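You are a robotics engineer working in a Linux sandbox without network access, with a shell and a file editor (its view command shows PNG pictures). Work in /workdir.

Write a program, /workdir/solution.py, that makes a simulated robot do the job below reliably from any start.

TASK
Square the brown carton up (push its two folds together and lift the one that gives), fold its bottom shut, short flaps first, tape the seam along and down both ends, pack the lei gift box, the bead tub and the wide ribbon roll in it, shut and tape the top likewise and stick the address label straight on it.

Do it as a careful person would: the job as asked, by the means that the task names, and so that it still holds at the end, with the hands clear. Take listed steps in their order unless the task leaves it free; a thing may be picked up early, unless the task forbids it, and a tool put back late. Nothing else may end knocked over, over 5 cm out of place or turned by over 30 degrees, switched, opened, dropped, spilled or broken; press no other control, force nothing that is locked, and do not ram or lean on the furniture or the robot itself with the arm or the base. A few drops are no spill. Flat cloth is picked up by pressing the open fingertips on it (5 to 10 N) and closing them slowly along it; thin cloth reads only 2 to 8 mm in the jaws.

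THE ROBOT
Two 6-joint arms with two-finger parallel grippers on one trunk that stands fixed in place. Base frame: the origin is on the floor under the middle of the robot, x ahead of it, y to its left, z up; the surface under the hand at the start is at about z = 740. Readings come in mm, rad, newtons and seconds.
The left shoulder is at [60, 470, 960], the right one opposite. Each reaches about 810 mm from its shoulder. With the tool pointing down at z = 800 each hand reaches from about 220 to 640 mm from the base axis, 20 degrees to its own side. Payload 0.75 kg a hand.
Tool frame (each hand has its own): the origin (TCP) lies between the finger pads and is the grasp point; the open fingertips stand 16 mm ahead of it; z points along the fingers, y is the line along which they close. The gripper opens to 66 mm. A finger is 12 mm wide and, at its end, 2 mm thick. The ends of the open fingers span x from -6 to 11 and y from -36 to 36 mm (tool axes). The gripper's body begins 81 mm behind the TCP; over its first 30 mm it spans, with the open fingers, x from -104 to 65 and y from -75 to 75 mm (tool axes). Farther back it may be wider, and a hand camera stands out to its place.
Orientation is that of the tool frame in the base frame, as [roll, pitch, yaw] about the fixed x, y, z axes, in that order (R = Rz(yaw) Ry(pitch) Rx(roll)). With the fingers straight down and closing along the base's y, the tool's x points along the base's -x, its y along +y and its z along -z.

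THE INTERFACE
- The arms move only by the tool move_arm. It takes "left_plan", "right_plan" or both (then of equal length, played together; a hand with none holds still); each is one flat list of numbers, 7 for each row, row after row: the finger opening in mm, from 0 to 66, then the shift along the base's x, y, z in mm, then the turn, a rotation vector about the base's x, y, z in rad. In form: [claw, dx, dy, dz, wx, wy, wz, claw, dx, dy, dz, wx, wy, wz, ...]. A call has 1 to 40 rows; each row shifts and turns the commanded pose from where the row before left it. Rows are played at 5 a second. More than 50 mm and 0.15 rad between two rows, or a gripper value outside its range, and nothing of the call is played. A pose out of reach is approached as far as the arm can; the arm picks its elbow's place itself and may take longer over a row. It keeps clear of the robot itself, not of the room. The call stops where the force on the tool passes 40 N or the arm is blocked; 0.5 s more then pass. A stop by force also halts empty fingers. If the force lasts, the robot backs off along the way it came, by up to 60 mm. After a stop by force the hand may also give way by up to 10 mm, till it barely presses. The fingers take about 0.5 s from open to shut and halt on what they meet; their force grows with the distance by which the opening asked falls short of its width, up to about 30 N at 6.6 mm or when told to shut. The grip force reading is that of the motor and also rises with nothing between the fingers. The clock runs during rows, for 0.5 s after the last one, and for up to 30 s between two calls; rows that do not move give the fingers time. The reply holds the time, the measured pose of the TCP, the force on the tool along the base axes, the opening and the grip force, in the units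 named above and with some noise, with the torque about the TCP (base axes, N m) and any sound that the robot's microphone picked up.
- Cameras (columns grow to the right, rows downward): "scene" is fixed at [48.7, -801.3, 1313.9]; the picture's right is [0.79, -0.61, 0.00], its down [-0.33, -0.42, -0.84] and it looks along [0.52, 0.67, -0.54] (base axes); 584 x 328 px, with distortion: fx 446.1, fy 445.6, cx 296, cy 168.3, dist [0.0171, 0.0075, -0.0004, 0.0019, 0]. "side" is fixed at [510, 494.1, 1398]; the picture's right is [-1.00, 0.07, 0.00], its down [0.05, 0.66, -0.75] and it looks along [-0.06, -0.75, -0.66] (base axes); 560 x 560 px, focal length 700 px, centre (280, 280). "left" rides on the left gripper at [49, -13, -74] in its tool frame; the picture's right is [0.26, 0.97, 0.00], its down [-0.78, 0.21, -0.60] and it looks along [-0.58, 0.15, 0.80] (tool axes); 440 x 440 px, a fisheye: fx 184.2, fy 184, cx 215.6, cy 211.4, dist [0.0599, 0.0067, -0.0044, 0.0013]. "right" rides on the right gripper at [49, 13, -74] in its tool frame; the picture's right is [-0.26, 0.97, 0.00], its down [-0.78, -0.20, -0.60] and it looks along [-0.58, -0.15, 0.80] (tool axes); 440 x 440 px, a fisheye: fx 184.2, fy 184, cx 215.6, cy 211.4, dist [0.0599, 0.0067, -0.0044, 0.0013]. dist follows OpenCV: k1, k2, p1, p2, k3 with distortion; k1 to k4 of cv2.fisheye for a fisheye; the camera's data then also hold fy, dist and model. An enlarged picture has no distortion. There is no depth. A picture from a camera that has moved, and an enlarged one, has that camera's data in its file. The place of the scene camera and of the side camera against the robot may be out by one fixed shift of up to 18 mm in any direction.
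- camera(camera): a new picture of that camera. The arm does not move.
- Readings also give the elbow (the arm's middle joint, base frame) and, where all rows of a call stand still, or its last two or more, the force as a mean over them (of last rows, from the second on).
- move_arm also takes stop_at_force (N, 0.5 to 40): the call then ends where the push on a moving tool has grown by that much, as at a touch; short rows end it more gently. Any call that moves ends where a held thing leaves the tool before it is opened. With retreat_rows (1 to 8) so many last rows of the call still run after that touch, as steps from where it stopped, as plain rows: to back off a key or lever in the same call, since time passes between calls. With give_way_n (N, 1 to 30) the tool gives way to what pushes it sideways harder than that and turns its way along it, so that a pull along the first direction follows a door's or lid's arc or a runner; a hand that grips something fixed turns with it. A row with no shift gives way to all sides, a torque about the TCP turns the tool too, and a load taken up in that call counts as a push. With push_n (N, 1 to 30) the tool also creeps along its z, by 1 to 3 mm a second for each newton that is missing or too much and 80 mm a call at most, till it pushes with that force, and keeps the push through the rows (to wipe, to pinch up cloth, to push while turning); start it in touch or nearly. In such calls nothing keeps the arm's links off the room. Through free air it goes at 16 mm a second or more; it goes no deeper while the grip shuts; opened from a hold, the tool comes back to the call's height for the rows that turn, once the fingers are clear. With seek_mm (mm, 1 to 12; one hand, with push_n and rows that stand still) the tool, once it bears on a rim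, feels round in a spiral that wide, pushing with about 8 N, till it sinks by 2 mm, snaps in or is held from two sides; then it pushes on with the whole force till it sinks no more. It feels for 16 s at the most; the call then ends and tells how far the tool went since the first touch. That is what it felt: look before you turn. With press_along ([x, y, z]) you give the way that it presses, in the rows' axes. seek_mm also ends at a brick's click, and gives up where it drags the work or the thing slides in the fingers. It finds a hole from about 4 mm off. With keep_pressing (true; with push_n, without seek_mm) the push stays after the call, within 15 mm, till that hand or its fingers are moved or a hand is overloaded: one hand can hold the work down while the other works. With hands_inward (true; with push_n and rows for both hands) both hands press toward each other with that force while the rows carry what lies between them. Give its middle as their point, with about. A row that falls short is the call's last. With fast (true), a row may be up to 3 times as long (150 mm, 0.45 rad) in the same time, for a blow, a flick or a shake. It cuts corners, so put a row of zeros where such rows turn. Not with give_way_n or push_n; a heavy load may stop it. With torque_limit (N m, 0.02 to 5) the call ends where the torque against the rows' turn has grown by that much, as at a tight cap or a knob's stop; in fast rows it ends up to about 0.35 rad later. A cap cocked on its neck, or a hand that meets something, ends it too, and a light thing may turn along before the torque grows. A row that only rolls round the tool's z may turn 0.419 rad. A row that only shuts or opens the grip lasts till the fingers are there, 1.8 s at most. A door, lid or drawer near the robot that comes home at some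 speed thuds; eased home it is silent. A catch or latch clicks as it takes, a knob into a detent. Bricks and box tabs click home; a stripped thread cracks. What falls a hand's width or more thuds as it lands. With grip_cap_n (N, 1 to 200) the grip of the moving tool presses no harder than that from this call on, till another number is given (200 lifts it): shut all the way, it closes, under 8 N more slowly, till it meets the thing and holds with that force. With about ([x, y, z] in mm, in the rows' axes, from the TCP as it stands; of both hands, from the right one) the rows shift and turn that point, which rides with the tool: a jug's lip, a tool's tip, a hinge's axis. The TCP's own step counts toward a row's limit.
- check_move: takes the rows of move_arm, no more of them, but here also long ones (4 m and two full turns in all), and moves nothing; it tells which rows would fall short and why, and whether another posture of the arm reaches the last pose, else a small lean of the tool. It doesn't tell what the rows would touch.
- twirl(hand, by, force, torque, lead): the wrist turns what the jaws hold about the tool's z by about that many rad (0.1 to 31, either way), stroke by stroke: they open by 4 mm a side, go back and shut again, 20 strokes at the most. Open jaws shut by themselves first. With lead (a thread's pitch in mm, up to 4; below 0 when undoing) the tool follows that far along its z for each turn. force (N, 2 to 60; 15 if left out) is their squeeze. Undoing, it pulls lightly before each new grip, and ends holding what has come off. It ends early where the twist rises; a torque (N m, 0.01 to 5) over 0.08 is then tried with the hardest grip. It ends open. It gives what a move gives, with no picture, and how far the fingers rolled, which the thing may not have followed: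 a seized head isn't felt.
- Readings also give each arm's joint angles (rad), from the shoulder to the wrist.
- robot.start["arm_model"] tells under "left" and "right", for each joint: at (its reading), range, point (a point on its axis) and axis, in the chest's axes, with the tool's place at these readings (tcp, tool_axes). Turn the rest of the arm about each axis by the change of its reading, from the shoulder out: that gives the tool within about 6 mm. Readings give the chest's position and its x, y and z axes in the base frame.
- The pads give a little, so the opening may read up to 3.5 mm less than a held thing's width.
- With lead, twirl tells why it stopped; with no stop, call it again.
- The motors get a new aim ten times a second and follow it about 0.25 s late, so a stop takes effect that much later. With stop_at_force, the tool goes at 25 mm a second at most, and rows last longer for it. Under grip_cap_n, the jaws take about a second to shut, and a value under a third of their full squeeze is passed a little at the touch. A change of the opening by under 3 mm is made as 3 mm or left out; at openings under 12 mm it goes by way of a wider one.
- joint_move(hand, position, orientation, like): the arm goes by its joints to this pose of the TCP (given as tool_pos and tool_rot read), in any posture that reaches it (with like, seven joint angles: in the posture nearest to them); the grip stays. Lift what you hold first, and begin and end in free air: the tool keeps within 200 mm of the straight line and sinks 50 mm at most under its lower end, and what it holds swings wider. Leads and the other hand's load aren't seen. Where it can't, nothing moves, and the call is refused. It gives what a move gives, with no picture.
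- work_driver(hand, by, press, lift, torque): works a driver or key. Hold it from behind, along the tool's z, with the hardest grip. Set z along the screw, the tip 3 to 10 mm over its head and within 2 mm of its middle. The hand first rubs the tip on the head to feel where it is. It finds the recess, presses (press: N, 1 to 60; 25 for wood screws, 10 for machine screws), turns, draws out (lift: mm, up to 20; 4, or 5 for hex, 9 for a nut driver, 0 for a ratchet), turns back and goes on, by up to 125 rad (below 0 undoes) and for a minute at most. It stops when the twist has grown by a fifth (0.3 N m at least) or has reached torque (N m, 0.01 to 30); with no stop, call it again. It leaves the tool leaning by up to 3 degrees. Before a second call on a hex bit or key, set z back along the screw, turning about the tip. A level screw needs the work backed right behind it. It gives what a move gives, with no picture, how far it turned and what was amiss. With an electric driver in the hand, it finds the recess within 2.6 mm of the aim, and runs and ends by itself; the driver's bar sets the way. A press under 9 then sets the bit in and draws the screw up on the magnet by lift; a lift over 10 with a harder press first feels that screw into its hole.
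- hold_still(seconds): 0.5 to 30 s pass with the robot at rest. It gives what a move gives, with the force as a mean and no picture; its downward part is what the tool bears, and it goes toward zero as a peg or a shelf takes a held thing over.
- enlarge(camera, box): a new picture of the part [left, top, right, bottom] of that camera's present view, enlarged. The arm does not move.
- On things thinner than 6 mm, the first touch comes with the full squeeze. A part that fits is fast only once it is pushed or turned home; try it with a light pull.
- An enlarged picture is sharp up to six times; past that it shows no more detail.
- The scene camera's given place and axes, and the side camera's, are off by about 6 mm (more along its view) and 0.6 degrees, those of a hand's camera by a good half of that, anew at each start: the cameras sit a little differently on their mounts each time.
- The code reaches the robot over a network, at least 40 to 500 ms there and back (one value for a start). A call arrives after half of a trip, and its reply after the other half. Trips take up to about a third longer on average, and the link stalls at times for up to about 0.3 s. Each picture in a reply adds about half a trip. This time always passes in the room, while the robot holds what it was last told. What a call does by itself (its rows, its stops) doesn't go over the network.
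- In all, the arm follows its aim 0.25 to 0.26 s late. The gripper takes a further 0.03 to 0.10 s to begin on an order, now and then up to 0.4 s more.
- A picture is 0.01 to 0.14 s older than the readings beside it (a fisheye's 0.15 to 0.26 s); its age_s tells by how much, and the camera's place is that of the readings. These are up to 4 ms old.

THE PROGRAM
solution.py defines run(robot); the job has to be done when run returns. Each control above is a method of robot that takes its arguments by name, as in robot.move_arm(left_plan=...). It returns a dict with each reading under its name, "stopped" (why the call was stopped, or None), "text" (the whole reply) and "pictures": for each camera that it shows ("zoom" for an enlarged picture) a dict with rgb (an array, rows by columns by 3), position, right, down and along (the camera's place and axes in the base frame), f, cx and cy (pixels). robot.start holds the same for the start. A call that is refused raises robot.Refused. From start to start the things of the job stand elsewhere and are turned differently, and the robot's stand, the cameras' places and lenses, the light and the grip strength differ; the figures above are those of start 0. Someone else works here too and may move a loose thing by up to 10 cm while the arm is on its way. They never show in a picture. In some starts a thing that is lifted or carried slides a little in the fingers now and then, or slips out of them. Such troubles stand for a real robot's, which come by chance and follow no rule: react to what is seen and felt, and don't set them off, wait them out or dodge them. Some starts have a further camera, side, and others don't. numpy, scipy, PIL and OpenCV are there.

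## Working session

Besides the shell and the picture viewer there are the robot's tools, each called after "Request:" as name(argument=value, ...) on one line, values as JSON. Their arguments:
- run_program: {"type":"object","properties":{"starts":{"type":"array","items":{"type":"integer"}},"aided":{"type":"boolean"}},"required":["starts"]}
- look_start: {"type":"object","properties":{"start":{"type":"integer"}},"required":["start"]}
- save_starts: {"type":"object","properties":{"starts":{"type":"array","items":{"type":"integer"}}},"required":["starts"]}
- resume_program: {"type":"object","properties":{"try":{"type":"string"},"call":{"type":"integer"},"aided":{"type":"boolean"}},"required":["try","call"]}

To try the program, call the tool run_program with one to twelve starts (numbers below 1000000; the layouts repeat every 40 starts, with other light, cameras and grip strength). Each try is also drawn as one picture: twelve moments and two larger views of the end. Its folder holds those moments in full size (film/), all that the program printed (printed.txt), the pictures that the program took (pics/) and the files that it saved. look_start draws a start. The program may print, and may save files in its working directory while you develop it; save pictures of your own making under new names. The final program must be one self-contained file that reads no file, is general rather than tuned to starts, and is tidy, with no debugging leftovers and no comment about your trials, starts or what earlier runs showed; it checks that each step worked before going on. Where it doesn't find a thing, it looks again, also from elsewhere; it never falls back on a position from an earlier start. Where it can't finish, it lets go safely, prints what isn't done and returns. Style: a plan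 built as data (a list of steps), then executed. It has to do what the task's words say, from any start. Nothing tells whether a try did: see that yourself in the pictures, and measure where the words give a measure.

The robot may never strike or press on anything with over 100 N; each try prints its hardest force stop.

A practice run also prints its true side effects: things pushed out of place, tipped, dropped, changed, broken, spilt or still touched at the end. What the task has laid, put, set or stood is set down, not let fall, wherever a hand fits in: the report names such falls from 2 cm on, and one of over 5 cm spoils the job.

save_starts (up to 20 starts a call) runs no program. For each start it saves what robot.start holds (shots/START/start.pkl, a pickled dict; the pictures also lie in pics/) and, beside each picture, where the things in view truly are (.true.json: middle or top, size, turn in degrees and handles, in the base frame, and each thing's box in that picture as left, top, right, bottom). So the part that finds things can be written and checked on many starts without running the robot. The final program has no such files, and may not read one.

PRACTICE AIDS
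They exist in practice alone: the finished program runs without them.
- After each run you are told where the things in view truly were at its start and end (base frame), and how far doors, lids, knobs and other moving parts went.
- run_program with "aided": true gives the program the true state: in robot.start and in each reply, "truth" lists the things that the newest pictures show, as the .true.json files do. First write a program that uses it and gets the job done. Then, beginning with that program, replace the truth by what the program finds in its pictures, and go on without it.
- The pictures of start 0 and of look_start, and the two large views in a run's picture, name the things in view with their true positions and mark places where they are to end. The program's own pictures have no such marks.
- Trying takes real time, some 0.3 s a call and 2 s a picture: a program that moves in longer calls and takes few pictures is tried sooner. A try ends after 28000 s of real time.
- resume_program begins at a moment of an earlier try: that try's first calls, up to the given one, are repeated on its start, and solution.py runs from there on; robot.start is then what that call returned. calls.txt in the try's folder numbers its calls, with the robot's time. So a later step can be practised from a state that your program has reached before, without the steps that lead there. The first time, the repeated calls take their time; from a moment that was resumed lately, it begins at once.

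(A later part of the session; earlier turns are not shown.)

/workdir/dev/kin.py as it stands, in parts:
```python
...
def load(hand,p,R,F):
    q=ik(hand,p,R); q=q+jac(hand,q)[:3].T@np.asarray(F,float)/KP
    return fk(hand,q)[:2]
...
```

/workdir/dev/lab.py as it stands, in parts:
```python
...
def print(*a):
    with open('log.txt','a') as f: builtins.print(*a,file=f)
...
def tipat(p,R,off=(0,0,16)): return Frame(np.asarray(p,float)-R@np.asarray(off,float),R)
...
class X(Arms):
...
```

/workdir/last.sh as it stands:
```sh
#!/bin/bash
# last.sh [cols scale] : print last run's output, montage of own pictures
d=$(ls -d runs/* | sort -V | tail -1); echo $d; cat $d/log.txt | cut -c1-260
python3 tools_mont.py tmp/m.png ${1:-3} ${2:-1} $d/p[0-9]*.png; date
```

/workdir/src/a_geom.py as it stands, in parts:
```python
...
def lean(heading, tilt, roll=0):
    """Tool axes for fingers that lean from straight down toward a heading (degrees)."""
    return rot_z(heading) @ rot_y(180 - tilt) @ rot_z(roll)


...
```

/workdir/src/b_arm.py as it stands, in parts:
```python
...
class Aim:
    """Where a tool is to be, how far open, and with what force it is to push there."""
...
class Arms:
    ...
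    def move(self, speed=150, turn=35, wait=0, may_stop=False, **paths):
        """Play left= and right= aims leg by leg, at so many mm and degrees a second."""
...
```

Request:
run_program(starts=[37], aided=true)

```text
start 37: the program ran to its end; ended at 40 s after 20 calls; force stops 0; side effects: order carton left is still touched; picture: runs/029_start37/film.png
truly, at the start (base frame, mm): brown carton middle [450.0, -117.0, 742.0], turned -90.0 degrees; lei gift box middle [335.0, 249.0, 763.0], turned 91.0 degrees; brown carton inside top [406.0, -117.0, 818.0], turned -90.0 degrees; bead tub middle [410.0, 205.0, 767.0], turned 89.0 degrees; wide ribbon roll middle [411.0, 287.0, 764.0], turned 79.0 degrees; address label middle [535.0, 173.0, 815.0], turned -70.0 degrees; brown carton left bottom flap middle [365.0, -82.0, 748.0], turned to 0.0 degrees (shut 90.0, open 0.0); brown carton front bottom flap middle [361.0, -117.0, 742.0], turned to 0.0 degrees (shut 90.0, open 0.0); brown carton left wall middle [450.0, -81.0, 748.0], turned to 2.0 degrees (shut 90.0, open 0.0); order tray middle [375.0, 248.0, 746.0], turned 89.0 degrees; brown carton back bottom flap middle [362.0, -267.0, 751.0], turned to 0.0 degrees (shut 90.0, open 0.0); brown carton left top flap middle [535.0, -81.0, 748.0], turned to 0.0 degrees (shut 90.0, open 0.0); label feeder middle [559.0, 182.0, 777.0], turned -70.0 degrees; brown carton front top flap middle [539.0, -116.0, 742.0], turned to 0.0 degrees (shut 90.0, open 0.0); brown carton back wall middle [451.0, -266.0, 751.0], turned to 178.0 degrees (shut 90.0, open 0.0); brown carton right bottom flap middle [366.0, -302.0, 744.0], turned to -0.0 degrees (shut 90.0, open 0.0)
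truly, at the end (base frame, mm): brown carton middle [451.0, -115.0, 742.0], turned -89.0 degrees; lei gift box middle [335.0, 249.0, 763.0], turned 91.0 degrees; brown carton inside top [406.0, -116.0, 818.0], turned -89.0 degrees; bead tub middle [410.0, 205.0, 767.0], turned 89.0 degrees; wide ribbon roll middle [411.0, 287.0, 764.0], turned 79.0 degrees; address label middle [535.0, 173.0, 815.0], turned -70.0 degrees; brown carton left wall middle [450.0, -80.0, 748.0], turned to 2.0 degrees (shut 90.0, open 0.0); brown carton left bottom flap middle [365.0, -81.0, 748.0], turned to 0.0 degrees (shut 90.0, open 0.0); brown carton front bottom flap middle [362.0, -116.0, 742.0], turned to 0.0 degrees (shut 90.0, open 0.0); brown carton back bottom flap middle [364.0, -266.0, 751.0], turned to 0.5 degrees (shut 90.0, open 0.0); brown carton right bottom flap middle [369.0, -301.0, 744.0], turned to -0.1 degrees (shut 90.0, open 0.0); brown carton left top flap middle [535.0, -79.0, 748.0], turned to 0.0 degrees (shut 90.0, open 0.0); brown carton front top flap middle [539.0, -114.0, 742.0], turned to 0.0 degrees (shut 90.0, open 0.0); brown carton back wall middle [453.0, -265.0, 751.0], turned to 178.0 degrees (shut 90.0, open 0.0); brown carton right wall middle [453.0, -300.0, 744.0], turned to 2.0 degrees (shut 90.0, open 0.0); brown carton back top flap middle [542.0, -264.0, 751.0], turned to 0.0 degrees (shut 90.0, open 0.0)
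truly, parts that move: brown carton left bottom flap turns from 90 (shut) to 0 (open) degrees: 0 at the start, 0 to 0 on the way, 0 at the end; brown carton front bottom flap turns from 90 (shut) to 0 (open) degrees: 0 at the start, 0 to 0 on the way, 0 at the end; brown carton left wall turns from 90 (shut) to 0 (open) degrees: 2 at the start, 2 to 2 on the way, 2 at the end; brown carton back bottom flap turns from 90 (shut) to 0 (open) degrees: 0 at the start, 0 to 0.5 on the way, 0.5 at the end; brown carton left top flap turns from 90 (shut) to 0 (open) degrees: 0 at the start, 0 to 0 on the way, 0 at the end; brown carton front top flap turns from 90 (shut) to 0 (open) degrees: 0 at the start, 0 to 0 on the way, 0 at the end; brown carton back wall turns from 90 (shut) to 0 (open) degrees: 178 at the start, 178 to 178 on the way, 178 at the end; brown carton right bottom flap turns from 90 (shut) to 0 (open) degrees: -0 at the start, -0.1 to -0 on the way, -0.1 at the end
```

```bash
cd /workdir
./last.sh 5 0.5
```

```text
runs/029_start37
1 t4 r tip[ 396.7 -482.9  912.1] e[0.7 0.1 3.1] F[-0.7 -0.5  1.2] w66.0
2 t5 r tip[ 397.3 -483.2  802. ] e[ 1.2 -0.2  3. ] F[ 0.5 -0.2  0.9] w50.0
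3 t7 r tip[ 396.6 -483.2  751.8] e[ 0.5 -0.2  2.8] F[0.2 0.2 1.5] w50.0
4 t8 r tip[ 396.1 -482.2  751.1] e[0.  0.7 2.1] F[0.  0.2 2.8] w21.8
5 t13 r tip[ 394.9 -654.   752.4] e[-1.1 -1.1  2.4] F[ 0.3 -1.   0.2] w21.8
6 t16 r tip[ 396.3 -652.7  880.5] e[0.3 0.2 1.5] F[ 0.3 -0.4 -2.3] w49.8
7 t19 l tip[ 420.4 -100.4  831.4] e[ 0.4 -0.2  1.3] F[-3.1  5.2  1.7] w50.0
7 t19 r tip[ 304.9 -255.2  901.9] e[-0.2 -0.2  1.9] F[-1.3 -2.5  0.3] w0.0
8 t22 l tip[ 420.7 -100.4  757.7] e[ 0.7 -0.3  0.6] F[-2.1  3.4  2.4] w50.0
8 t22 r tip[ 301.8 -256.4  755.7] e[-3.  -1.3  3.8] F[-1.2 -1.5  0.5] w0.0
9 t23 r tip[ 305.7 -255.7  752.4] e[ 0.8 -0.7  0.4] F[-1.7 -1.5  2.1] w0.0
10 t25 l tip[417.4 -95.8 749.5] e[-2.4  4.  -2.4] F[ 3.1 -3.4 17.3] w49.8
10 t25 r tip[ 310.2 -252.4  748.3] e[2.3 2.4 2.3] F[-2.7 -1.4  2. ] w0.0
11 t27 r tip[ 325.3 -249.6  749.6] e[2.3 4.9 3.5] F[-7.7 -5.   6.7] w0.0
12 TRUTH wl=2 wr=2 carton[451, -115, 742] y-89 t0
13 t28 r tip[ 326.7 -248.6  750.1] e[ -1.3   5.8 -22. ] F[-3.3 -1.5  2.9] w0.0
14 TRUTH wl=2 wr=2 carton[451, -115, 742] y-89 t0
15 t32 r tip[ 343.7 -249.9  775.2] e[ -2.    4.6 -25.8] F[ 0.1  0.3 -1.9] w0.0
16 TRUTH wl=2 wr=2 carton[451, -115, 742] y-89 t0
17 t36 r tip[ 369.6 -251.6  788.1] e[ -4.9   3.  -27.9] F[-2.  -2.1  0.3] w0.0
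18 TRUTH wl=2 wr=2 carton[451, -115, 742] y-89 t0
19 t39 r tip[ 308.5 -247.   772.5] e[ -6.1   7.5 -27.5] F[ 2.3  2.4 -2.6] w0.0
20 TRUTH wl=2 wr=2 carton[451, -115, 742] y-89 t0
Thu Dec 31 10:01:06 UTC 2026
```

View /workdir/tmp/m.png

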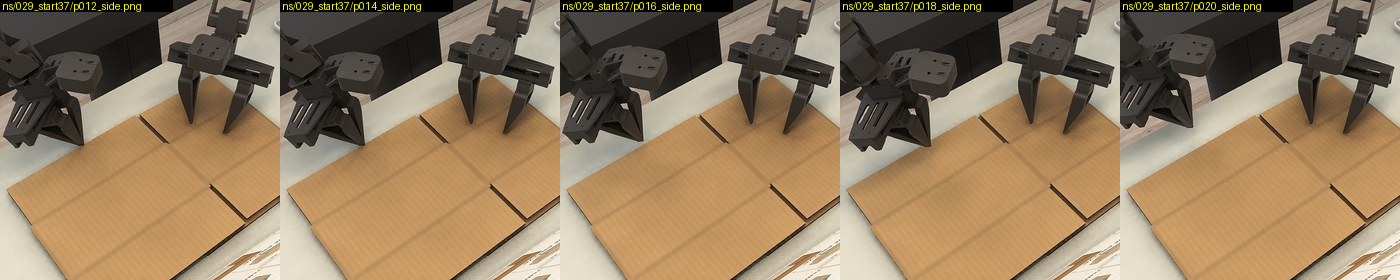

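```bash
cd /workdir; ls
```

```text
dev
last.sh
pics
runs
shots
solution.py
src
start0
tmp
tools_mont.py
```

```bash
cd /workdir; cat src/a_geom.py; cat src/b_arm.py
```

```text
import numpy as np
from scipy.spatial.transform import Rotation

# ---------------------------------------------------------------- geometry

UP = np.array([0.0, 0.0, 1.0])


def vec(*values):
    return np.array(values, float)


def unit(v):
    v = np.asarray(v, float)
    return v / np.linalg.norm(v)


def rot(rotvec):
    return Rotation.from_rotvec(rotvec).as_matrix()


def rotvec(matrix):
    return Rotation.from_matrix(matrix).as_rotvec()


def rot_x(degrees):
    c, s = np.cos(np.radians(degrees)), np.sin(np.radians(degrees))
    return np.array([[1, 0, 0], [0, c, -s], [0, s, c]])


def rot_y(degrees):
    c, s = np.cos(np.radians(degrees)), np.sin(np.radians(degrees))
    return np.array([[c, 0, s], [0, 1, 0], [-s, 0, c]])


def rot_z(degrees):
    c, s = np.cos(np.radians(degrees)), np.sin(np.radians(degrees))
    return np.array([[c, -s, 0], [s, c, 0], [0, 0, 1]])


def lean(heading, tilt, roll=0):
    """Tool axes for fingers that lean from straight down toward a heading (degrees)."""
    return rot_z(heading) @ rot_y(180 - tilt) @ rot_z(roll)


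def wrap(degrees, period=360):
    return (degrees + period / 2) % period - period / 2


class Frame:
    """A rigid pose; calling it maps its own coordinates into the outer frame."""

    def __init__(self, p=(0, 0, 0), R=None):
        self.p = np.array(p, float)
        self.R = np.eye(3) if R is None else np.array(R, float)

    def __call__(self, *point):
        return self.p + np.asarray(point[0] if len(point) == 1 else point, float) @ self.R.T

    def __matmul__(self, other):
        return Frame(self(other.p), self.R @ other.R)

    def inverse(self):
        return Frame(-self.p @ self.R, self.R.T)

    def shifted(self, shift):
        return Frame(self.p + shift, self.R)

    def toward(self, other, part):
        turn = rot(part * rotvec(other.R @ self.R.T))
        return Frame(self.p + part * (other.p - self.p), turn @ self.R)

    @property
    def yaw(self):
        return np.degrees(np.arctan2(self.R[1, 0], self.R[0, 0]))
from a_geom import *
from dataclasses import dataclass, field, replace

# ---------------------------------------------------------------- the arms

HANDS = ("left", "right")
SHOULDER = {"left": vec(60, 470, 960), "right": vec(60, -470, 960)}
UPPER_ARM, FOREARM, HAND, CRANK = 305.85, 300.0, 199.7, 0.196
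JOINT_RANGE = np.array([[-3.054, 3.054], [-1.815, 1.2217], [0.035, 3.107],
                        [-3.054, 3.054], [-1.8326, 2.199], [-3.054, 3.054]])
STIFFNESS = vec(65, 265, 227, 78, 37, 10.4) * 1e3   # N mm per rad
SAG = vec(0, 2.4, 2.2, 8, 16, 0) * 1e-6             # rad per N mm of the arm's own weight
FRICTION = vec(1, 3, 5.6, 4.6, 5, 4) * 1e-3         # rad that a moving joint trails by
LOAD_FRICTION = vec(0, 1.45, 0, 0, 0, 0) * 1e-6     # more of it, per N mm of weight


class Trouble(Exception):
    """A step did not come out as it should."""


def chain(hand, q):
    """The tool's pose, and each joint's place and axis."""
    d = np.degrees(q)
    waist = rot_z(d[0])
    elbow = SHOULDER[hand] + (waist @ rot_y(d[1] + np.degrees(CRANK)))[:, 2] * UPPER_ARM
    forearm = waist @ rot_y(d[1] + d[2]) @ rot_z(d[3])
    wrist = elbow + forearm[:, 2] * FOREARM
    R = forearm @ rot_y(d[4]) @ rot_z(d[5])
    places = np.array([SHOULDER[hand], SHOULDER[hand], elbow, wrist, wrist, wrist])
    axes = np.array([UP, waist[:, 1], waist[:, 1], forearm[:, 2], forearm[:, 1], R[:, 2]])
    return Frame(wrist + R[:, 2] * HAND, R), places, axes


def postures(hand, pose):
    """The joint angles (two wrist flips) that give a tool pose; none if it is too far."""
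    w = pose.p - pose.R[:, 2] * HAND - SHOULDER[hand]
    d = np.linalg.norm(w)
    if d > UPPER_ARM + FOREARM - 0.01:
        return []
    rise = np.arccos(np.clip((UPPER_ARM ** 2 + d * d - FOREARM ** 2) / (2 * UPPER_ARM * d), -1, 1))
    bend = np.arccos((d * d - UPPER_ARM ** 2 - FOREARM ** 2) / (2 * UPPER_ARM * FOREARM))
    q = [np.arctan2(w[1], w[0]), np.arctan2(np.hypot(w[0], w[1]), w[2]) - rise - CRANK, bend + CRANK]
    M = (rot_z(np.degrees(q[0])) @ rot_y(np.degrees(q[1] + q[2]))).T @ pose.R
    return [vec(*q, np.arctan2(s * M[1, 2], s * M[0, 2]), s * np.arccos(np.clip(M[2, 2], -1, 1)),
                np.arctan2(s * M[2, 1], -s * M[2, 0])) for s in (1, -1)]


def in_range(q, margin=0.0):
    return bool(np.all(q > JOINT_RANGE[:, 0] + margin) and np.all(q < JOINT_RANGE[:, 1] - margin))


def torques(places, axes, point, force, joints=6):
    """Joint torques (N mm) of a force at a point that the first so many joints carry."""
    torque = np.einsum("ij,ij->i", axes, np.cross(point - places, force))
    torque[joints:] = 0
    return torque


def own_weight(tool, places, axes):
    shoulder, _, elbow, wrist = places[:4]
    return (torques(places, axes, 0.3 * shoulder + 0.7 * elbow, -7.85 * UP, 2)
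            + torques(places, axes, 0.4 * elbow + 0.6 * wrist, -7.26 * UP, 3)
            + torques(places, axes, tool(-10, 0, -120), -9.32 * UP))


@dataclass
class Aim:
    """Where a tool is to be, how far open, and with what force it is to push there."""
    pose: Frame = None
    grip: float = None
    push: np.ndarray = field(default_factory=lambda: np.zeros(3))


class Arm:
    """Turns aims into rows, making up for the soft joints' sag and friction."""

    def __init__(self, hand, reading):
        self.hand = hand
        self.read(reading)
        self.restart(self.width)
        self.command = chain(hand, self.q - SAG * own_weight(*chain(hand, self.q)) * 0.6)[0]

    def read(self, reading):
        get = lambda name: reading[f"{self.hand}_{name}"]
        self.pose = Frame(get("tool_pos"), Rotation.from_euler("xyz", get("tool_rot")).as_matrix())
        self.force = np.array(reading.get(f"{self.hand}_mean force") or get("force"), float)
        self.width = get("width")
        side = -1 if self.hand == "left" else 1
        self.joints = np.delete(get("joint angles"), 2) * vec(side, 1, 1, side, 1, side)

    def restart(self, grip):
        """Take the measured pose as the commanded one, as the robot does after a stop."""
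        self.aim = Aim(self.pose, min(grip, 66))
        self.command = self.pose
        self.q = self.loaded = self.nearest(self.pose, self.joints)
        self.slack = np.zeros(6)
        self.trim = np.zeros(6)

    def nearest(self, pose, q):
        options = postures(self.hand, pose)
        if not options:
            raise Trouble(f"a place is out of the {self.hand} arm's reach")
        return min(options, key=lambda o: np.abs(o - q).sum())

    def row(self, aim):
        self.aim = aim
        self.q = self.nearest(aim.pose, self.q)
        tool, places, axes = chain(self.hand, self.q)
        weight = own_weight(tool, places, axes)
        loaded = self.q + self.trim + torques(places, axes, tool(0, 0, 12), aim.push) / STIFFNESS
        self.slack = np.clip(self.slack + (loaded - self.loaded) / 0.004, -1, 1)
        self.loaded = loaded
        friction = FRICTION + LOAD_FRICTION * np.abs(weight)
        command = chain(self.hand, loaded - SAG * weight + 0.9 * friction * self.slack)[0]
        shift, turn = command.p - self.command.p, rotvec(command.R @ self.command.R.T)
        shift *= min(1, 49.5 / (np.linalg.norm(shift) + 1e-9))
        turn *= min(1, 0.149 / (np.linalg.norm(turn) + 1e-9))
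        self.command = Frame(self.command.p + shift, rot(turn) @ self.command.R)
        return [float(v) for v in (aim.grip, *shift, *turn)]

    def swing(self, pose, grip=None, flip=None):
        """Aims that lead to a pose by the shortest way of the joints."""
        options = [q for i, q in enumerate(postures(self.hand, pose))
                   if in_range(q) and flip in (None, i)]
        if not options:
            raise Trouble(f"a place is out of the {self.hand} arm's reach")
        end = min(options, key=lambda q: np.abs(q - self.q).sum() + abs(q[3]) + abs(q[5]))
        count = int(np.abs(end - self.q).max() / 0.11) + 1
        return [Aim(chain(self.hand, q)[0], grip) for q in np.linspace(self.q, end, count + 1)[1:]]


class Arms:
    """Both arms, moved together through lists of aims."""

    def __init__(self, robot):
        self.robot = robot
        self.arm = {hand: Arm(hand, robot.start) for hand in HANDS}

    def __getitem__(self, hand):
        return self.arm[hand]

    def move(self, speed=150, turn=35, wait=0, may_stop=False, **paths):
        """Play left= and right= aims leg by leg, at so many mm and degrees a second."""
        paths = {h: list(p) if isinstance(p, list) else [p] for h, p in paths.items() if p}
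        rows = {hand: [] for hand in paths}
        for leg in range(max(map(len, paths.values()))):
            legs, count = {}, 1
            for hand, path in paths.items():
                old = self[hand].aim
                new = path[leg] if leg < len(path) else old
                new = Aim(new) if isinstance(new, Frame) else new
                new = Aim(new.pose or old.pose, old.grip if new.grip is None else new.grip,
                          np.array(new.push, float))
                angle = np.degrees(np.linalg.norm(rotvec(new.pose.R @ old.pose.R.T)))
                seconds = max(np.linalg.norm(new.pose.p - old.pose.p) / speed, angle / turn,
                              np.linalg.norm(new.push - old.push) / 20)
                legs[hand], count = (old, new), max(count, int(np.ceil(5 * seconds - 0.05)))
            for hand, (old, new) in legs.items():
                for part in np.arange(1, count + 1) / count:
                    push = old.push + part * (new.push - old.push)
                    rows[hand].append(self[hand].row(Aim(old.pose.toward(new.pose, part), new.grip, push)))
        for hand in rows:
            rows[hand] += [self[hand].row(self[hand].aim) for _ in range(wait)]
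        return self.play(rows, may_stop)

    def play(self, rows, may_stop):
        for first in range(0, max(map(len, rows.values())), 40):
            plans = {f"{hand}_plan": sum(r[first:first + 40], []) for hand, r in rows.items()}
            reply = self.robot.move_arm(**plans)
            for arm in self.arm.values():
                arm.read(reply)
            if reply["stopped"]:
                for arm in self.arm.values():
                    arm.restart(rows[arm.hand][first][0] if arm.hand in rows else arm.aim.grip)
                if not may_stop:
                    raise Trouble("a move was " + reply["stopped"])
                return False
        return True

    def settle(self, *hands, within=1.5, tries=2):
        """Trim the commands until the free-standing tools read as aimed."""
        for _ in range(tries):
            off = [h for h in hands if np.linalg.norm(self[h].pose.p - self[h].aim.pose.p) > within]
            if not off:
                return
            for hand in off:
                arm = self[hand]
                arm.trim += 0.8 * np.clip(arm.q - arm.nearest(arm.pose, arm.q), -0.03, 0.03)
            self.move(**{hand: self[hand].aim for hand in off})
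```

```bash
cd /workdir; cat dev/lab.py; cat dev/mock.py; cat solution.py; cat last.sh
```

```text
"""experiment harness around the real motion layer"""
import sys,pickle,builtins,warnings; sys.path.insert(0,'/workdir/src'); warnings.simplefilter('ignore')
from b_arm import *
from PIL import Image
np.set_printoptions(precision=1,suppress=True,linewidth=200)
V=vec
def print(*a):
    with open('log.txt','a') as f: builtins.print(*a,file=f)
class Spy:
    def __init__(s,robot,n=0): s.rb=robot; s.start=robot.start; s.n=n; s.Refused=robot.Refused; s.T={}; s.r=robot.start
    def __getattr__(s,name):
        if name.startswith('__'): raise AttributeError(name)
        def f(**k):
            r=getattr(s.rb,name)(**k); s.n+=1
            if 'truth' in r and r.get('pictures'): s.T={t['name']:t for t in r['truth']}
            if 'left_tool_pos' in r: s.r=r
            for key in r:
                if 'sound' in key: print(s.n,key,r[key])
            return r
        return f
def tipat(p,R,off=(0,0,16)): return Frame(np.asarray(p,float)-R@np.asarray(off,float),R)
def proj(c,P):
    Q=np.asarray(P,float)-c['position']; x=Q@c['right']; y=Q@c['down']; z=Q@c['along']
    if c.get('model')=='fisheye':
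        r=np.hypot(x,y)+1e-9; t=np.arctan2(r,z); k=c['dist']; d=t*(1+k[0]*t**2+k[1]*t**4+k[2]*t**6+k[3]*t**8)/r; x,y=x*d,y*d
    else: x,y=x/z,y/z
    return np.stack([c['cx']+c['f']*x,c['cy']+c.get('fy',c['f'])*y],-1)
def short(T):
    a=' '.join(sorted(''.join(w[0] for w in n.split()[2:][::-1]).replace('fb','B',1).replace('ft','T',1)+'=%d'%round(t['now']) for n,t in T.items() if 'now' in t and (abs(t['now'])>1.5) and 'back wall' not in n))
    return a+' '+' '.join(f"{n[-6:]}{[int(v) for v in T[n]['centre']]} y{T[n]['yaw']:.0f} t{T[n]['tilt']}" for n in ('brown carton',) if n in T)
class X(Arms):
    def __init__(s,robot,frm=None):
        s.k={}; s.quiet=False
        if frm:
            d=pickle.load(open(f'/workdir/runs/{frm[0]}/st_{frm[1]}.pkl','rb')); s.robot=Spy(robot,frm[1]); s.arm=d['arm']; s.k=d['k']; s.robot.r=d['r']; s.robot.T=d['T']
        else: Arms.__init__(s,Spy(robot))
        for c,p in robot.start.get('pictures',{}).items():
            if c in('side','scene'): s.k.setdefault(c,{k:v for k,v in p.items() if k!='rgb'})
    @property
    def T(s): return s.robot.T
    def ang(s,n): return s.T.get('brown carton '+n,{}).get('now',np.nan)
    def play(s,rows,may_stop):
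        try: return Arms.play(s,rows,may_stop)
        except Trouble as e: print('TROUBLE',str(e)[:110]); s.pic('side',truth=True); s.pic('scene'); raise
        finally:
            for h in rows:
                a=s[h]
                with open('track.pkl','ab') as f: pickle.dump((h,a.q,a.slack,a.trim,a.aim.push,a.pose.p,a.pose.R,a.force),f)
                if not s.quiet: print(f"{s.robot.n} t{s.robot.r['time']:.0f} {h[0]} tip{a.pose(0,0,16)} e{a.pose.p-a.aim.pose.p} F{a.force} w{a.width}")
    def mark(s):
        pickle.dump(dict(arm=s.arm,cmd={h:[a.command.p,a.command.R] for h,a in s.arm.items()},r={k:v for k,v in s.robot.r.items() if k!='pictures'},k=s.k,T=s.T),open(f'st_{s.robot.n}.pkl','wb'))
    def pic(s,cam,box=None,truth=False):
        r=s.robot.enlarge(camera=cam,box=box) if box else s.robot.camera(camera=cam)
        p=list(r['pictures'].values())[0]; n=s.robot.n
        pickle.dump(dict(cam=cam,pic={k:v for k,v in p.items() if k!='rgb'},T=s.T,r={k:v for k,v in s.robot.r.items() if k!='pictures'}),open(f'pic_{n}.pkl','wb'))
        Image.fromarray(p['rgb']).save(f'p{n:03d}_{cam}.png'); s.mark()
        if truth: print(n,'TRUTH',short(s.T))
        return p
    def zoom(s,cam,P,half,truth=True):
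        c=s.k.get(cam) or s.robot.camera(camera=cam)['pictures'][cam]
        u,v=proj(c,P); h=c['f']*half/np.linalg.norm(np.asarray(P)-c['position']); w=h*(584/328 if cam=='scene' else 1)
        W,H={'scene':(584,328),'side':(560,560)}.get(cam,(440,440)); u=np.clip(u,w,W-w); v=np.clip(v,h,H-h)
        return s.pic(cam,[max(0,int(u-w)),max(0,int(v-h)),min(W,int(u+w)),min(H,int(v+h))],truth=truth)
def guarded(f):
    def run(robot):
        try: f(robot)
        except Trouble as e:
            print('ENDED',str(e)[:100])
            if type(robot).__name__=='Mock': raise
    return run
"""dry run of solution.py on a kinematic stand-in: catches code errors, reach and joint limits"""
import warnings; warnings.simplefilter("ignore")
import sys,os,pickle,glob,runpy,re
sys.path[:0]=['/workdir/dev','/workdir/src']
from kin import *
src=open('/workdir/solution.py').read()
class Mock:
    class Refused(Exception): pass
    def __init__(s):
        m=re.search(r"X\(robot,\('(\w+)',(\d+)\)",src); st=sys.argv[1] if len(sys.argv)>1 else '37'
        s.start=pickle.load(open(f'/workdir/shots/{st}/start.pkl','rb')); s.pics=s.start['pictures']; s.r=dict(s.start); s.n=0
        s.T={}
        for f in sorted(glob.glob('/workdir/runs/018_start37/pic_*.pkl')): s.T.update(pickle.load(open(f,'rb'))['T'])
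        s.cmd={h:[V(*s.r[h+'_tool_pos']),Rot.from_euler('xyz',s.r[h+'_tool_rot']).as_matrix()] for h in SH}
        if m:
            d=pickle.load(open(f'/workdir/runs/{m[1]}/st_{m[2]}.pkl','rb')); s.r=dict(d['r']); s.cmd={h:list(d['cmd'][h][:2]) for h in SH}; s.n=int(m[2])
            for f in sorted(glob.glob(f'/workdir/runs/{m[1]}/pic_*.pkl'),key=lambda f:int(f.split('_')[-1][:-4])):
                if int(f.split('_')[-1][:-4])<=s.n: s.T.update(pickle.load(open(f,'rb'))['T'])
        s.q={h:q6(h,s.r[h+'_joint angles']) for h in SH}
    def move_arm(s,left_plan=None,right_plan=None,**k):
        s.n+=1
        for h,pl in (('left',left_plan),('right',right_plan)):
            if pl is None: continue
            bad=set()
            for row in np.reshape(pl,(-1,7)):
                assert np.linalg.norm(row[1:4])<=50 and np.linalg.norm(row[4:])<=0.15 or k.get('fast')
                c=s.cmd[h]; c[0]=c[0]+row[1:4]; c[1]=Rv(row[4:])@c[1]
                C=[q for q in (ik(h,*c,f) for f in (0,1)) if q is not None]
                if not C: bad.add('reach'); continue
                q=min(C,key=lambda q:np.abs(q-s.q[h]).sum())
                if np.abs(q-s.q[h]).max()>0.6: bad.add('jump')
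                if ((q<LIM[:,0])|(q>LIM[:,1])).any(): bad.add('limit%s'%np.where((q<LIM[:,0])|(q>LIM[:,1]))[0])
                s.q[h]=q
            if bad: print('call',s.n,h,bad,np.round(deg(s.q[h])))
            s.r[h+'_tool_pos']=list(c[0]); s.r[h+'_tool_rot']=list(Rot.from_matrix(c[1]).as_euler('xyz')); s.r[h+'_joint angles']=q7(h,s.q[h]); s.r[h+'_width']=row[0]
        s.r['stopped']=None
        for h in SH: s.r[h+'_mean force']=[0,0,0]
        return dict(s.r)
    def check_move(s,**k): s.n+=1; return dict(text="ok")
    def hold_still(s,**k): s.n+=1; return dict(s.r)
    def camera(s,camera): s.n+=1; return dict(pictures={camera:s.pics[camera]},truth=list(s.T.values()))
    def enlarge(s,camera,box): s.n+=1; return dict(pictures={'zoom':s.pics[camera]},truth=list(s.T.values()))
os.makedirs('/tmp/mock',exist_ok=True); os.chdir('/tmp/mock')
runpy.run_path('/workdir/solution.py')['run'](Mock()); print('mock ok')
import sys; sys.path.insert(0,'/workdir/dev')
from lab import *
@guarded
def run(robot):
    x=X(robot); D=lean(0,0); p=V(396,-483,765)
    x.move(right=Frame(p+V(0,0,160),D)); x.move(right=Aim(Frame(p+V(0,0,50),D),50)); x.move(right=Frame(p,D),speed=70); x.move(right=Aim(grip=0),wait=2)
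    x.move(right=[Frame(p+V(0,0,80),D),Frame(p+V(0,-170,80),D),Frame(p+V(0,-170,1),D)],speed=80); x.move(right=[Aim(grip=50),Aim(),Aim(),Frame(p+V(0,-170,130),D)]); x.mark()
    RL=lean(-60,30,0); RR=lean(40,22,0)
    def look(): x.zoom('side',V(400,-200,780),200)
    x.move(left=Aim(tipat((420,-100,830),RL),50),right=Aim(tipat((305,-255,900),RR),0))
    x.move(left=tipat((420,-100,757),RL),right=tipat((305,-255,752),RR),speed=80); x.settle('right'); x.mark()
    x.move(left=Aim(tipat((420,-100,752),RL),push=(0,0,-15)),right=tipat((308,-255,746),RR),speed=20)
    x.move(right=Aim(tipat((323,-255,746),RR),push=(5,1,0)),speed=15); look()
    x.move(right=Aim(tipat((328,-255,772),RR),push=(5,1,3)),speed=15); look()
    x.move(right=Aim(tipat((346,-255,801),RR),push=(5,1,1)),speed=15); look()
    x.move(right=Aim(tipat((375,-255,816),RR),push=(4,0,0)),speed=15); look()
    x.move(right=tipat((315,-255,800),RR),speed=30); look()
#!/bin/bash
# last.sh [cols scale] : print last run's output, montage of own pictures
d=$(ls -d runs/* | sort -V | tail -1); echo $d; cat $d/log.txt | cut -c1-260
python3 tools_mont.py tmp/m.png ${1:-3} ${2:-1} $d/p[0-9]*.png; date
```

View /workdir/start0/pics/000_side.png

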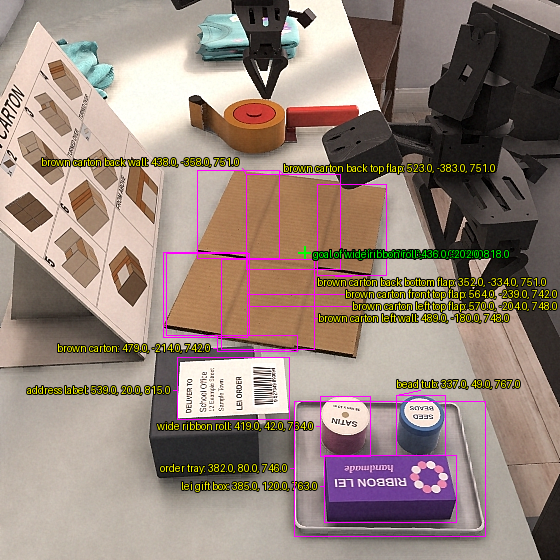

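```bash
cd /workdir; cat runs/029_start37/calls.txt | cut -c1-300; cat runs/029_start37/log.txt; cat runs/029_start37/printed.txt | head -40; ls runs/029_start37; python3 -c "
import json
d=json.load(open('shots/37/pics/000_scene.true.json'))
for t in d['things']: print(t)
print({k:v for k,v in d.items() if k!='things'})"
```

```text
1 3.5 s move_arm
2 5.1 s move_arm
3 6.7 s move_arm
4 8.2 s move_arm
5 13.2 s move_arm
6 15.8 s move_arm
7 19.4 s move_arm
8 22.4 s move_arm
9 23.3 s move_arm
10 24.9 s move_arm
11 26.8 s move_arm
12 27.0 s enlarge
13 28.3 s move_arm
14 28.5 s enlarge
15 32.0 s move_arm
16 32.2 s enlarge
17 35.5 s move_arm
18 35.7 s enlarge
19 39.0 s move_arm
20 39.3 s enlarge
1 t4 r tip[ 396.7 -482.9  912.1] e[0.7 0.1 3.1] F[-0.7 -0.5  1.2] w66.0
2 t5 r tip[ 397.3 -483.2  802. ] e[ 1.2 -0.2  3. ] F[ 0.5 -0.2  0.9] w50.0
3 t7 r tip[ 396.6 -483.2  751.8] e[ 0.5 -0.2  2.8] F[0.2 0.2 1.5] w50.0
4 t8 r tip[ 396.1 -482.2  751.1] e[0.  0.7 2.1] F[0.  0.2 2.8] w21.8
5 t13 r tip[ 394.9 -654.   752.4] e[-1.1 -1.1  2.4] F[ 0.3 -1.   0.2] w21.8
6 t16 r tip[ 396.3 -652.7  880.5] e[0.3 0.2 1.5] F[ 0.3 -0.4 -2.3] w49.8
7 t19 l tip[ 420.4 -100.4  831.4] e[ 0.4 -0.2  1.3] F[-3.1  5.2  1.7] w50.0
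7 t19 r tip[ 304.9 -255.2  901.9] e[-0.2 -0.2  1.9] F[-1.3 -2.5  0.3] w0.0
8 t22 l tip[ 420.7 -100.4  757.7] e[ 0.7 -0.3  0.6] F[-2.1  3.4  2.4] w50.0
8 t22 r tip[ 301.8 -256.4  755.7] e[-3.  -1.3  3.8] F[-1.2 -1.5  0.5] w0.0
9 t23 r tip[ 305.7 -255.7  752.4] e[ 0.8 -0.7  0.4] F[-1.7 -1.5  2.1] w0.0
10 t25 l tip[417.4 -95.8 749.5] e[-2.4  4.  -2.4] F[ 3.1 -3.4 17.3] w49.8
10 t25 r tip[ 310.2 -252.4  748.3] e[2.3 2.4 2.3] F[-2.7 -1.4  2. ] w0.0
11 t27 r tip[ 325.3 -249.6  749.6] e[2.3 4.9 3.5] F[-7.7 -5.   6.7] w0.0
12 TRUTH wl=2 wr=2 carton[451, -115, 742] y-89 t0
13 t28 r tip[ 326.7 -248.6  750.1] e[ -1.3   5.8 -22. ] F[-3.3 -1.5  2.9] w0.0
14 TRUTH wl=2 wr=2 carton[451, -115, 742] y-89 t0
15 t32 r tip[ 343.7 -249.9  775.2] e[ -2.    4.6 -25.8] F[ 0.1  0.3 -1.9] w0.0
16 TRUTH wl=2 wr=2 carton[451, -115, 742] y-89 t0
17 t36 r tip[ 369.6 -251.6  788.1] e[ -4.9   3.  -27.9] F[-2.  -2.1  0.3] w0.0
18 TRUTH wl=2 wr=2 carton[451, -115, 742] y-89 t0
19 t39 r tip[ 308.5 -247.   772.5] e[ -6.1   7.5 -27.5] F[ 2.3  2.4 -2.6] w0.0
20 TRUTH wl=2 wr=2 carton[451, -115, 742] y-89 t0
calls.txt
film
film.png
log.txt
p012_side.png
p014_side.png
p016_side.png
p018_side.png
p020_side.png
pic_12.pkl
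pic_14.pkl
pic_16.pkl
pic_18.pkl
pic_20.pkl
pics
printed.txt
solution.py
st_12.pkl
st_14.pkl
st_16.pkl
st_18.pkl
st_20.pkl
st_6.pkl
st_9.pkl
track.pkl
{'name': 'brown carton', 'centre': [450.0, -117.0, 742.0], 'size': [220.0, 101.0, 4.0], 'yaw': -90.0, 'tilt': 0, 'foot_top_z': [740.0, 743.0]}
{'name': 'lei gift box', 'centre': [335.0, 249.0, 763.0], 'size': [125.0, 52.0, 38.0], 'yaw': 91.0, 'tilt': 0, 'foot_top_z': [744.0, 782.0], 'box': [165, 81, 200, 126]}
{'name': 'brown carton inside', 'top': [406.0, -117.0, 818.0], 'size': [208.0, 138.0], 'yaw': -90.0}
{'name': 'bead tub', 'centre': [410.0, 205.0, 767.0], 'size': [48.0, 48.0, 46.0], 'yaw': 89.0, 'tilt': 0, 'foot_top_z': [744.0, 790.0], 'box': [203, 91, 225, 115]}
{'name': 'wide ribbon roll', 'centre': [411.0, 287.0, 764.0], 'size': [52.0, 52.0, 40.0], 'yaw': 79.0, 'tilt': 0, 'foot_top_z': [744.0, 784.0], 'box': [193, 74, 208, 99]}
{'name': 'address label', 'centre': [535.0, 173.0, 815.0], 'size': [76.0, 114.0, 0.0], 'yaw': -70.0, 'tilt': 0, 'foot_top_z': [814.0, 816.0], 'box': [241, 63, 292, 95]}
{'name': 'brown carton left bottom flap', 'centre': [365.0, -82.0, 748.0], 'handles': [[335.0, -106.0, 749.0]], 'moves': 'turns', 'axis': [0.01, -1.0, 0.03], 'pivot': [403.0, -82.0, 748.0], 'now': 0.0, 'shut_open': [90.0, 0.0], 'box': [215, 164, 276, 223]}
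{'name': 'brown carton front bottom flap', 'centre': [361.0, -117.0, 742.0], 'handles': [[331.0, -82.0, 742.0]], 'moves': 'turns', 'axis': [-0.01, 1.0, 0.0], 'pivot': [400.0, -117.0, 742.0], 'now': 0.0, 'shut_open': [90.0, 0.0], 'box': [213, 177, 275, 253]}
{'name': 'brown carton left wall', 'centre': [450.0, -81.0, 748.0], 'moves': 'turns', 'axis': [-1.0, -0.01, 0.0], 'pivot': [450.0, -156.0, 749.0], 'now': 2.0, 'shut_open': [90.0, 0.0], 'box': [246, 149, 318, 208]}
{'name': 'order tray', 'centre': [375.0, 248.0, 746.0], 'size': [190.0, 160.0, 12.0], 'yaw': 89.0, 'tilt': 0, 'foot_top_z': [740.0, 752.0], 'box': [163, 81, 239, 136]}
{'name': 'brown carton back bottom flap', 'centre': [362.0, -267.0, 751.0], 'handles': [[333.0, -303.0, 751.0]], 'moves': 'turns', 'axis': [0.01, -1.0, 0.0], 'pivot': [401.0, -267.0, 751.0], 'now': 0.0, 'shut_open': [90.0, 0.0], 'box': [241, 210, 333, 320]}
{'name': 'brown carton left top flap', 'centre': [535.0, -81.0, 748.0], 'handles': [[565.0, -81.0, 748.0]], 'moves': 'turns', 'axis': [-0.01, 1.0, -0.03], 'pivot': [497.0, -81.0, 748.0], 'now': 0.0, 'shut_open': [90.0, 0.0], 'box': [286, 139, 349, 191]}
{'name': 'label feeder', 'centre': [559.0, 182.0, 777.0], 'size': [120.0, 118.0, 75.0], 'yaw': -70.0, 'tilt': 0, 'foot_top_z': [740.0, 815.0], 'box': [241, 57, 306, 117]}
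{'name': 'brown carton front top flap', 'centre': [539.0, -116.0, 742.0], 'handles': [[569.0, -116.0, 742.0]], 'moves': 'turns', 'axis': [0.01, -1.0, 0.0], 'pivot': [501.0, -116.0, 742.0], 'now': 0.0, 'shut_open': [90.0, 0.0], 'box': [316, 140, 350, 191]}
{'name': 'brown carton back wall', 'centre': [451.0, -266.0, 751.0], 'moves': 'turns', 'axis': [-1.0, -0.01, 0.0], 'pivot': [452.0, -376.0, 749.0], 'now': 178.0, 'shut_open': [90.0, 0.0], 'box': [274, 191, 384, 301]}
{'name': 'brown carton right bottom flap', 'centre': [366.0, -302.0, 744.0], 'handles': [[337.0, -278.0, 744.0]], 'moves': 'turns', 'axis': [-0.01, 1.0, -0.03], 'pivot': [405.0, -302.0, 744.0], 'now': -0.0, 'shut_open': [90.0, 0.0], 'box': [295, 300, 333, 320]}
{'time_s': 0.0}
```

```bash
cd /workdir; cat > solution.py <<'E'
import sys; sys.path.insert(0,'/workdir/dev')
from lab import *
@guarded
def run(robot):
    x=X(robot,('029_start37',12))
    RL=lean(-60,30,0); RR=lean(40,22,0)
    x.move(right=Aim(tipat((328,-255,772),RR),push=(5,1,3)),speed=15)
    print({k:v for k,v in x.robot.r.items() if k not in('pictures','truth')})
E
python3 dev/mock.py
```

```text
call 13 right {'jump'} [  38.   12.  138. -172.   -5.  171.]
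mock ok
```

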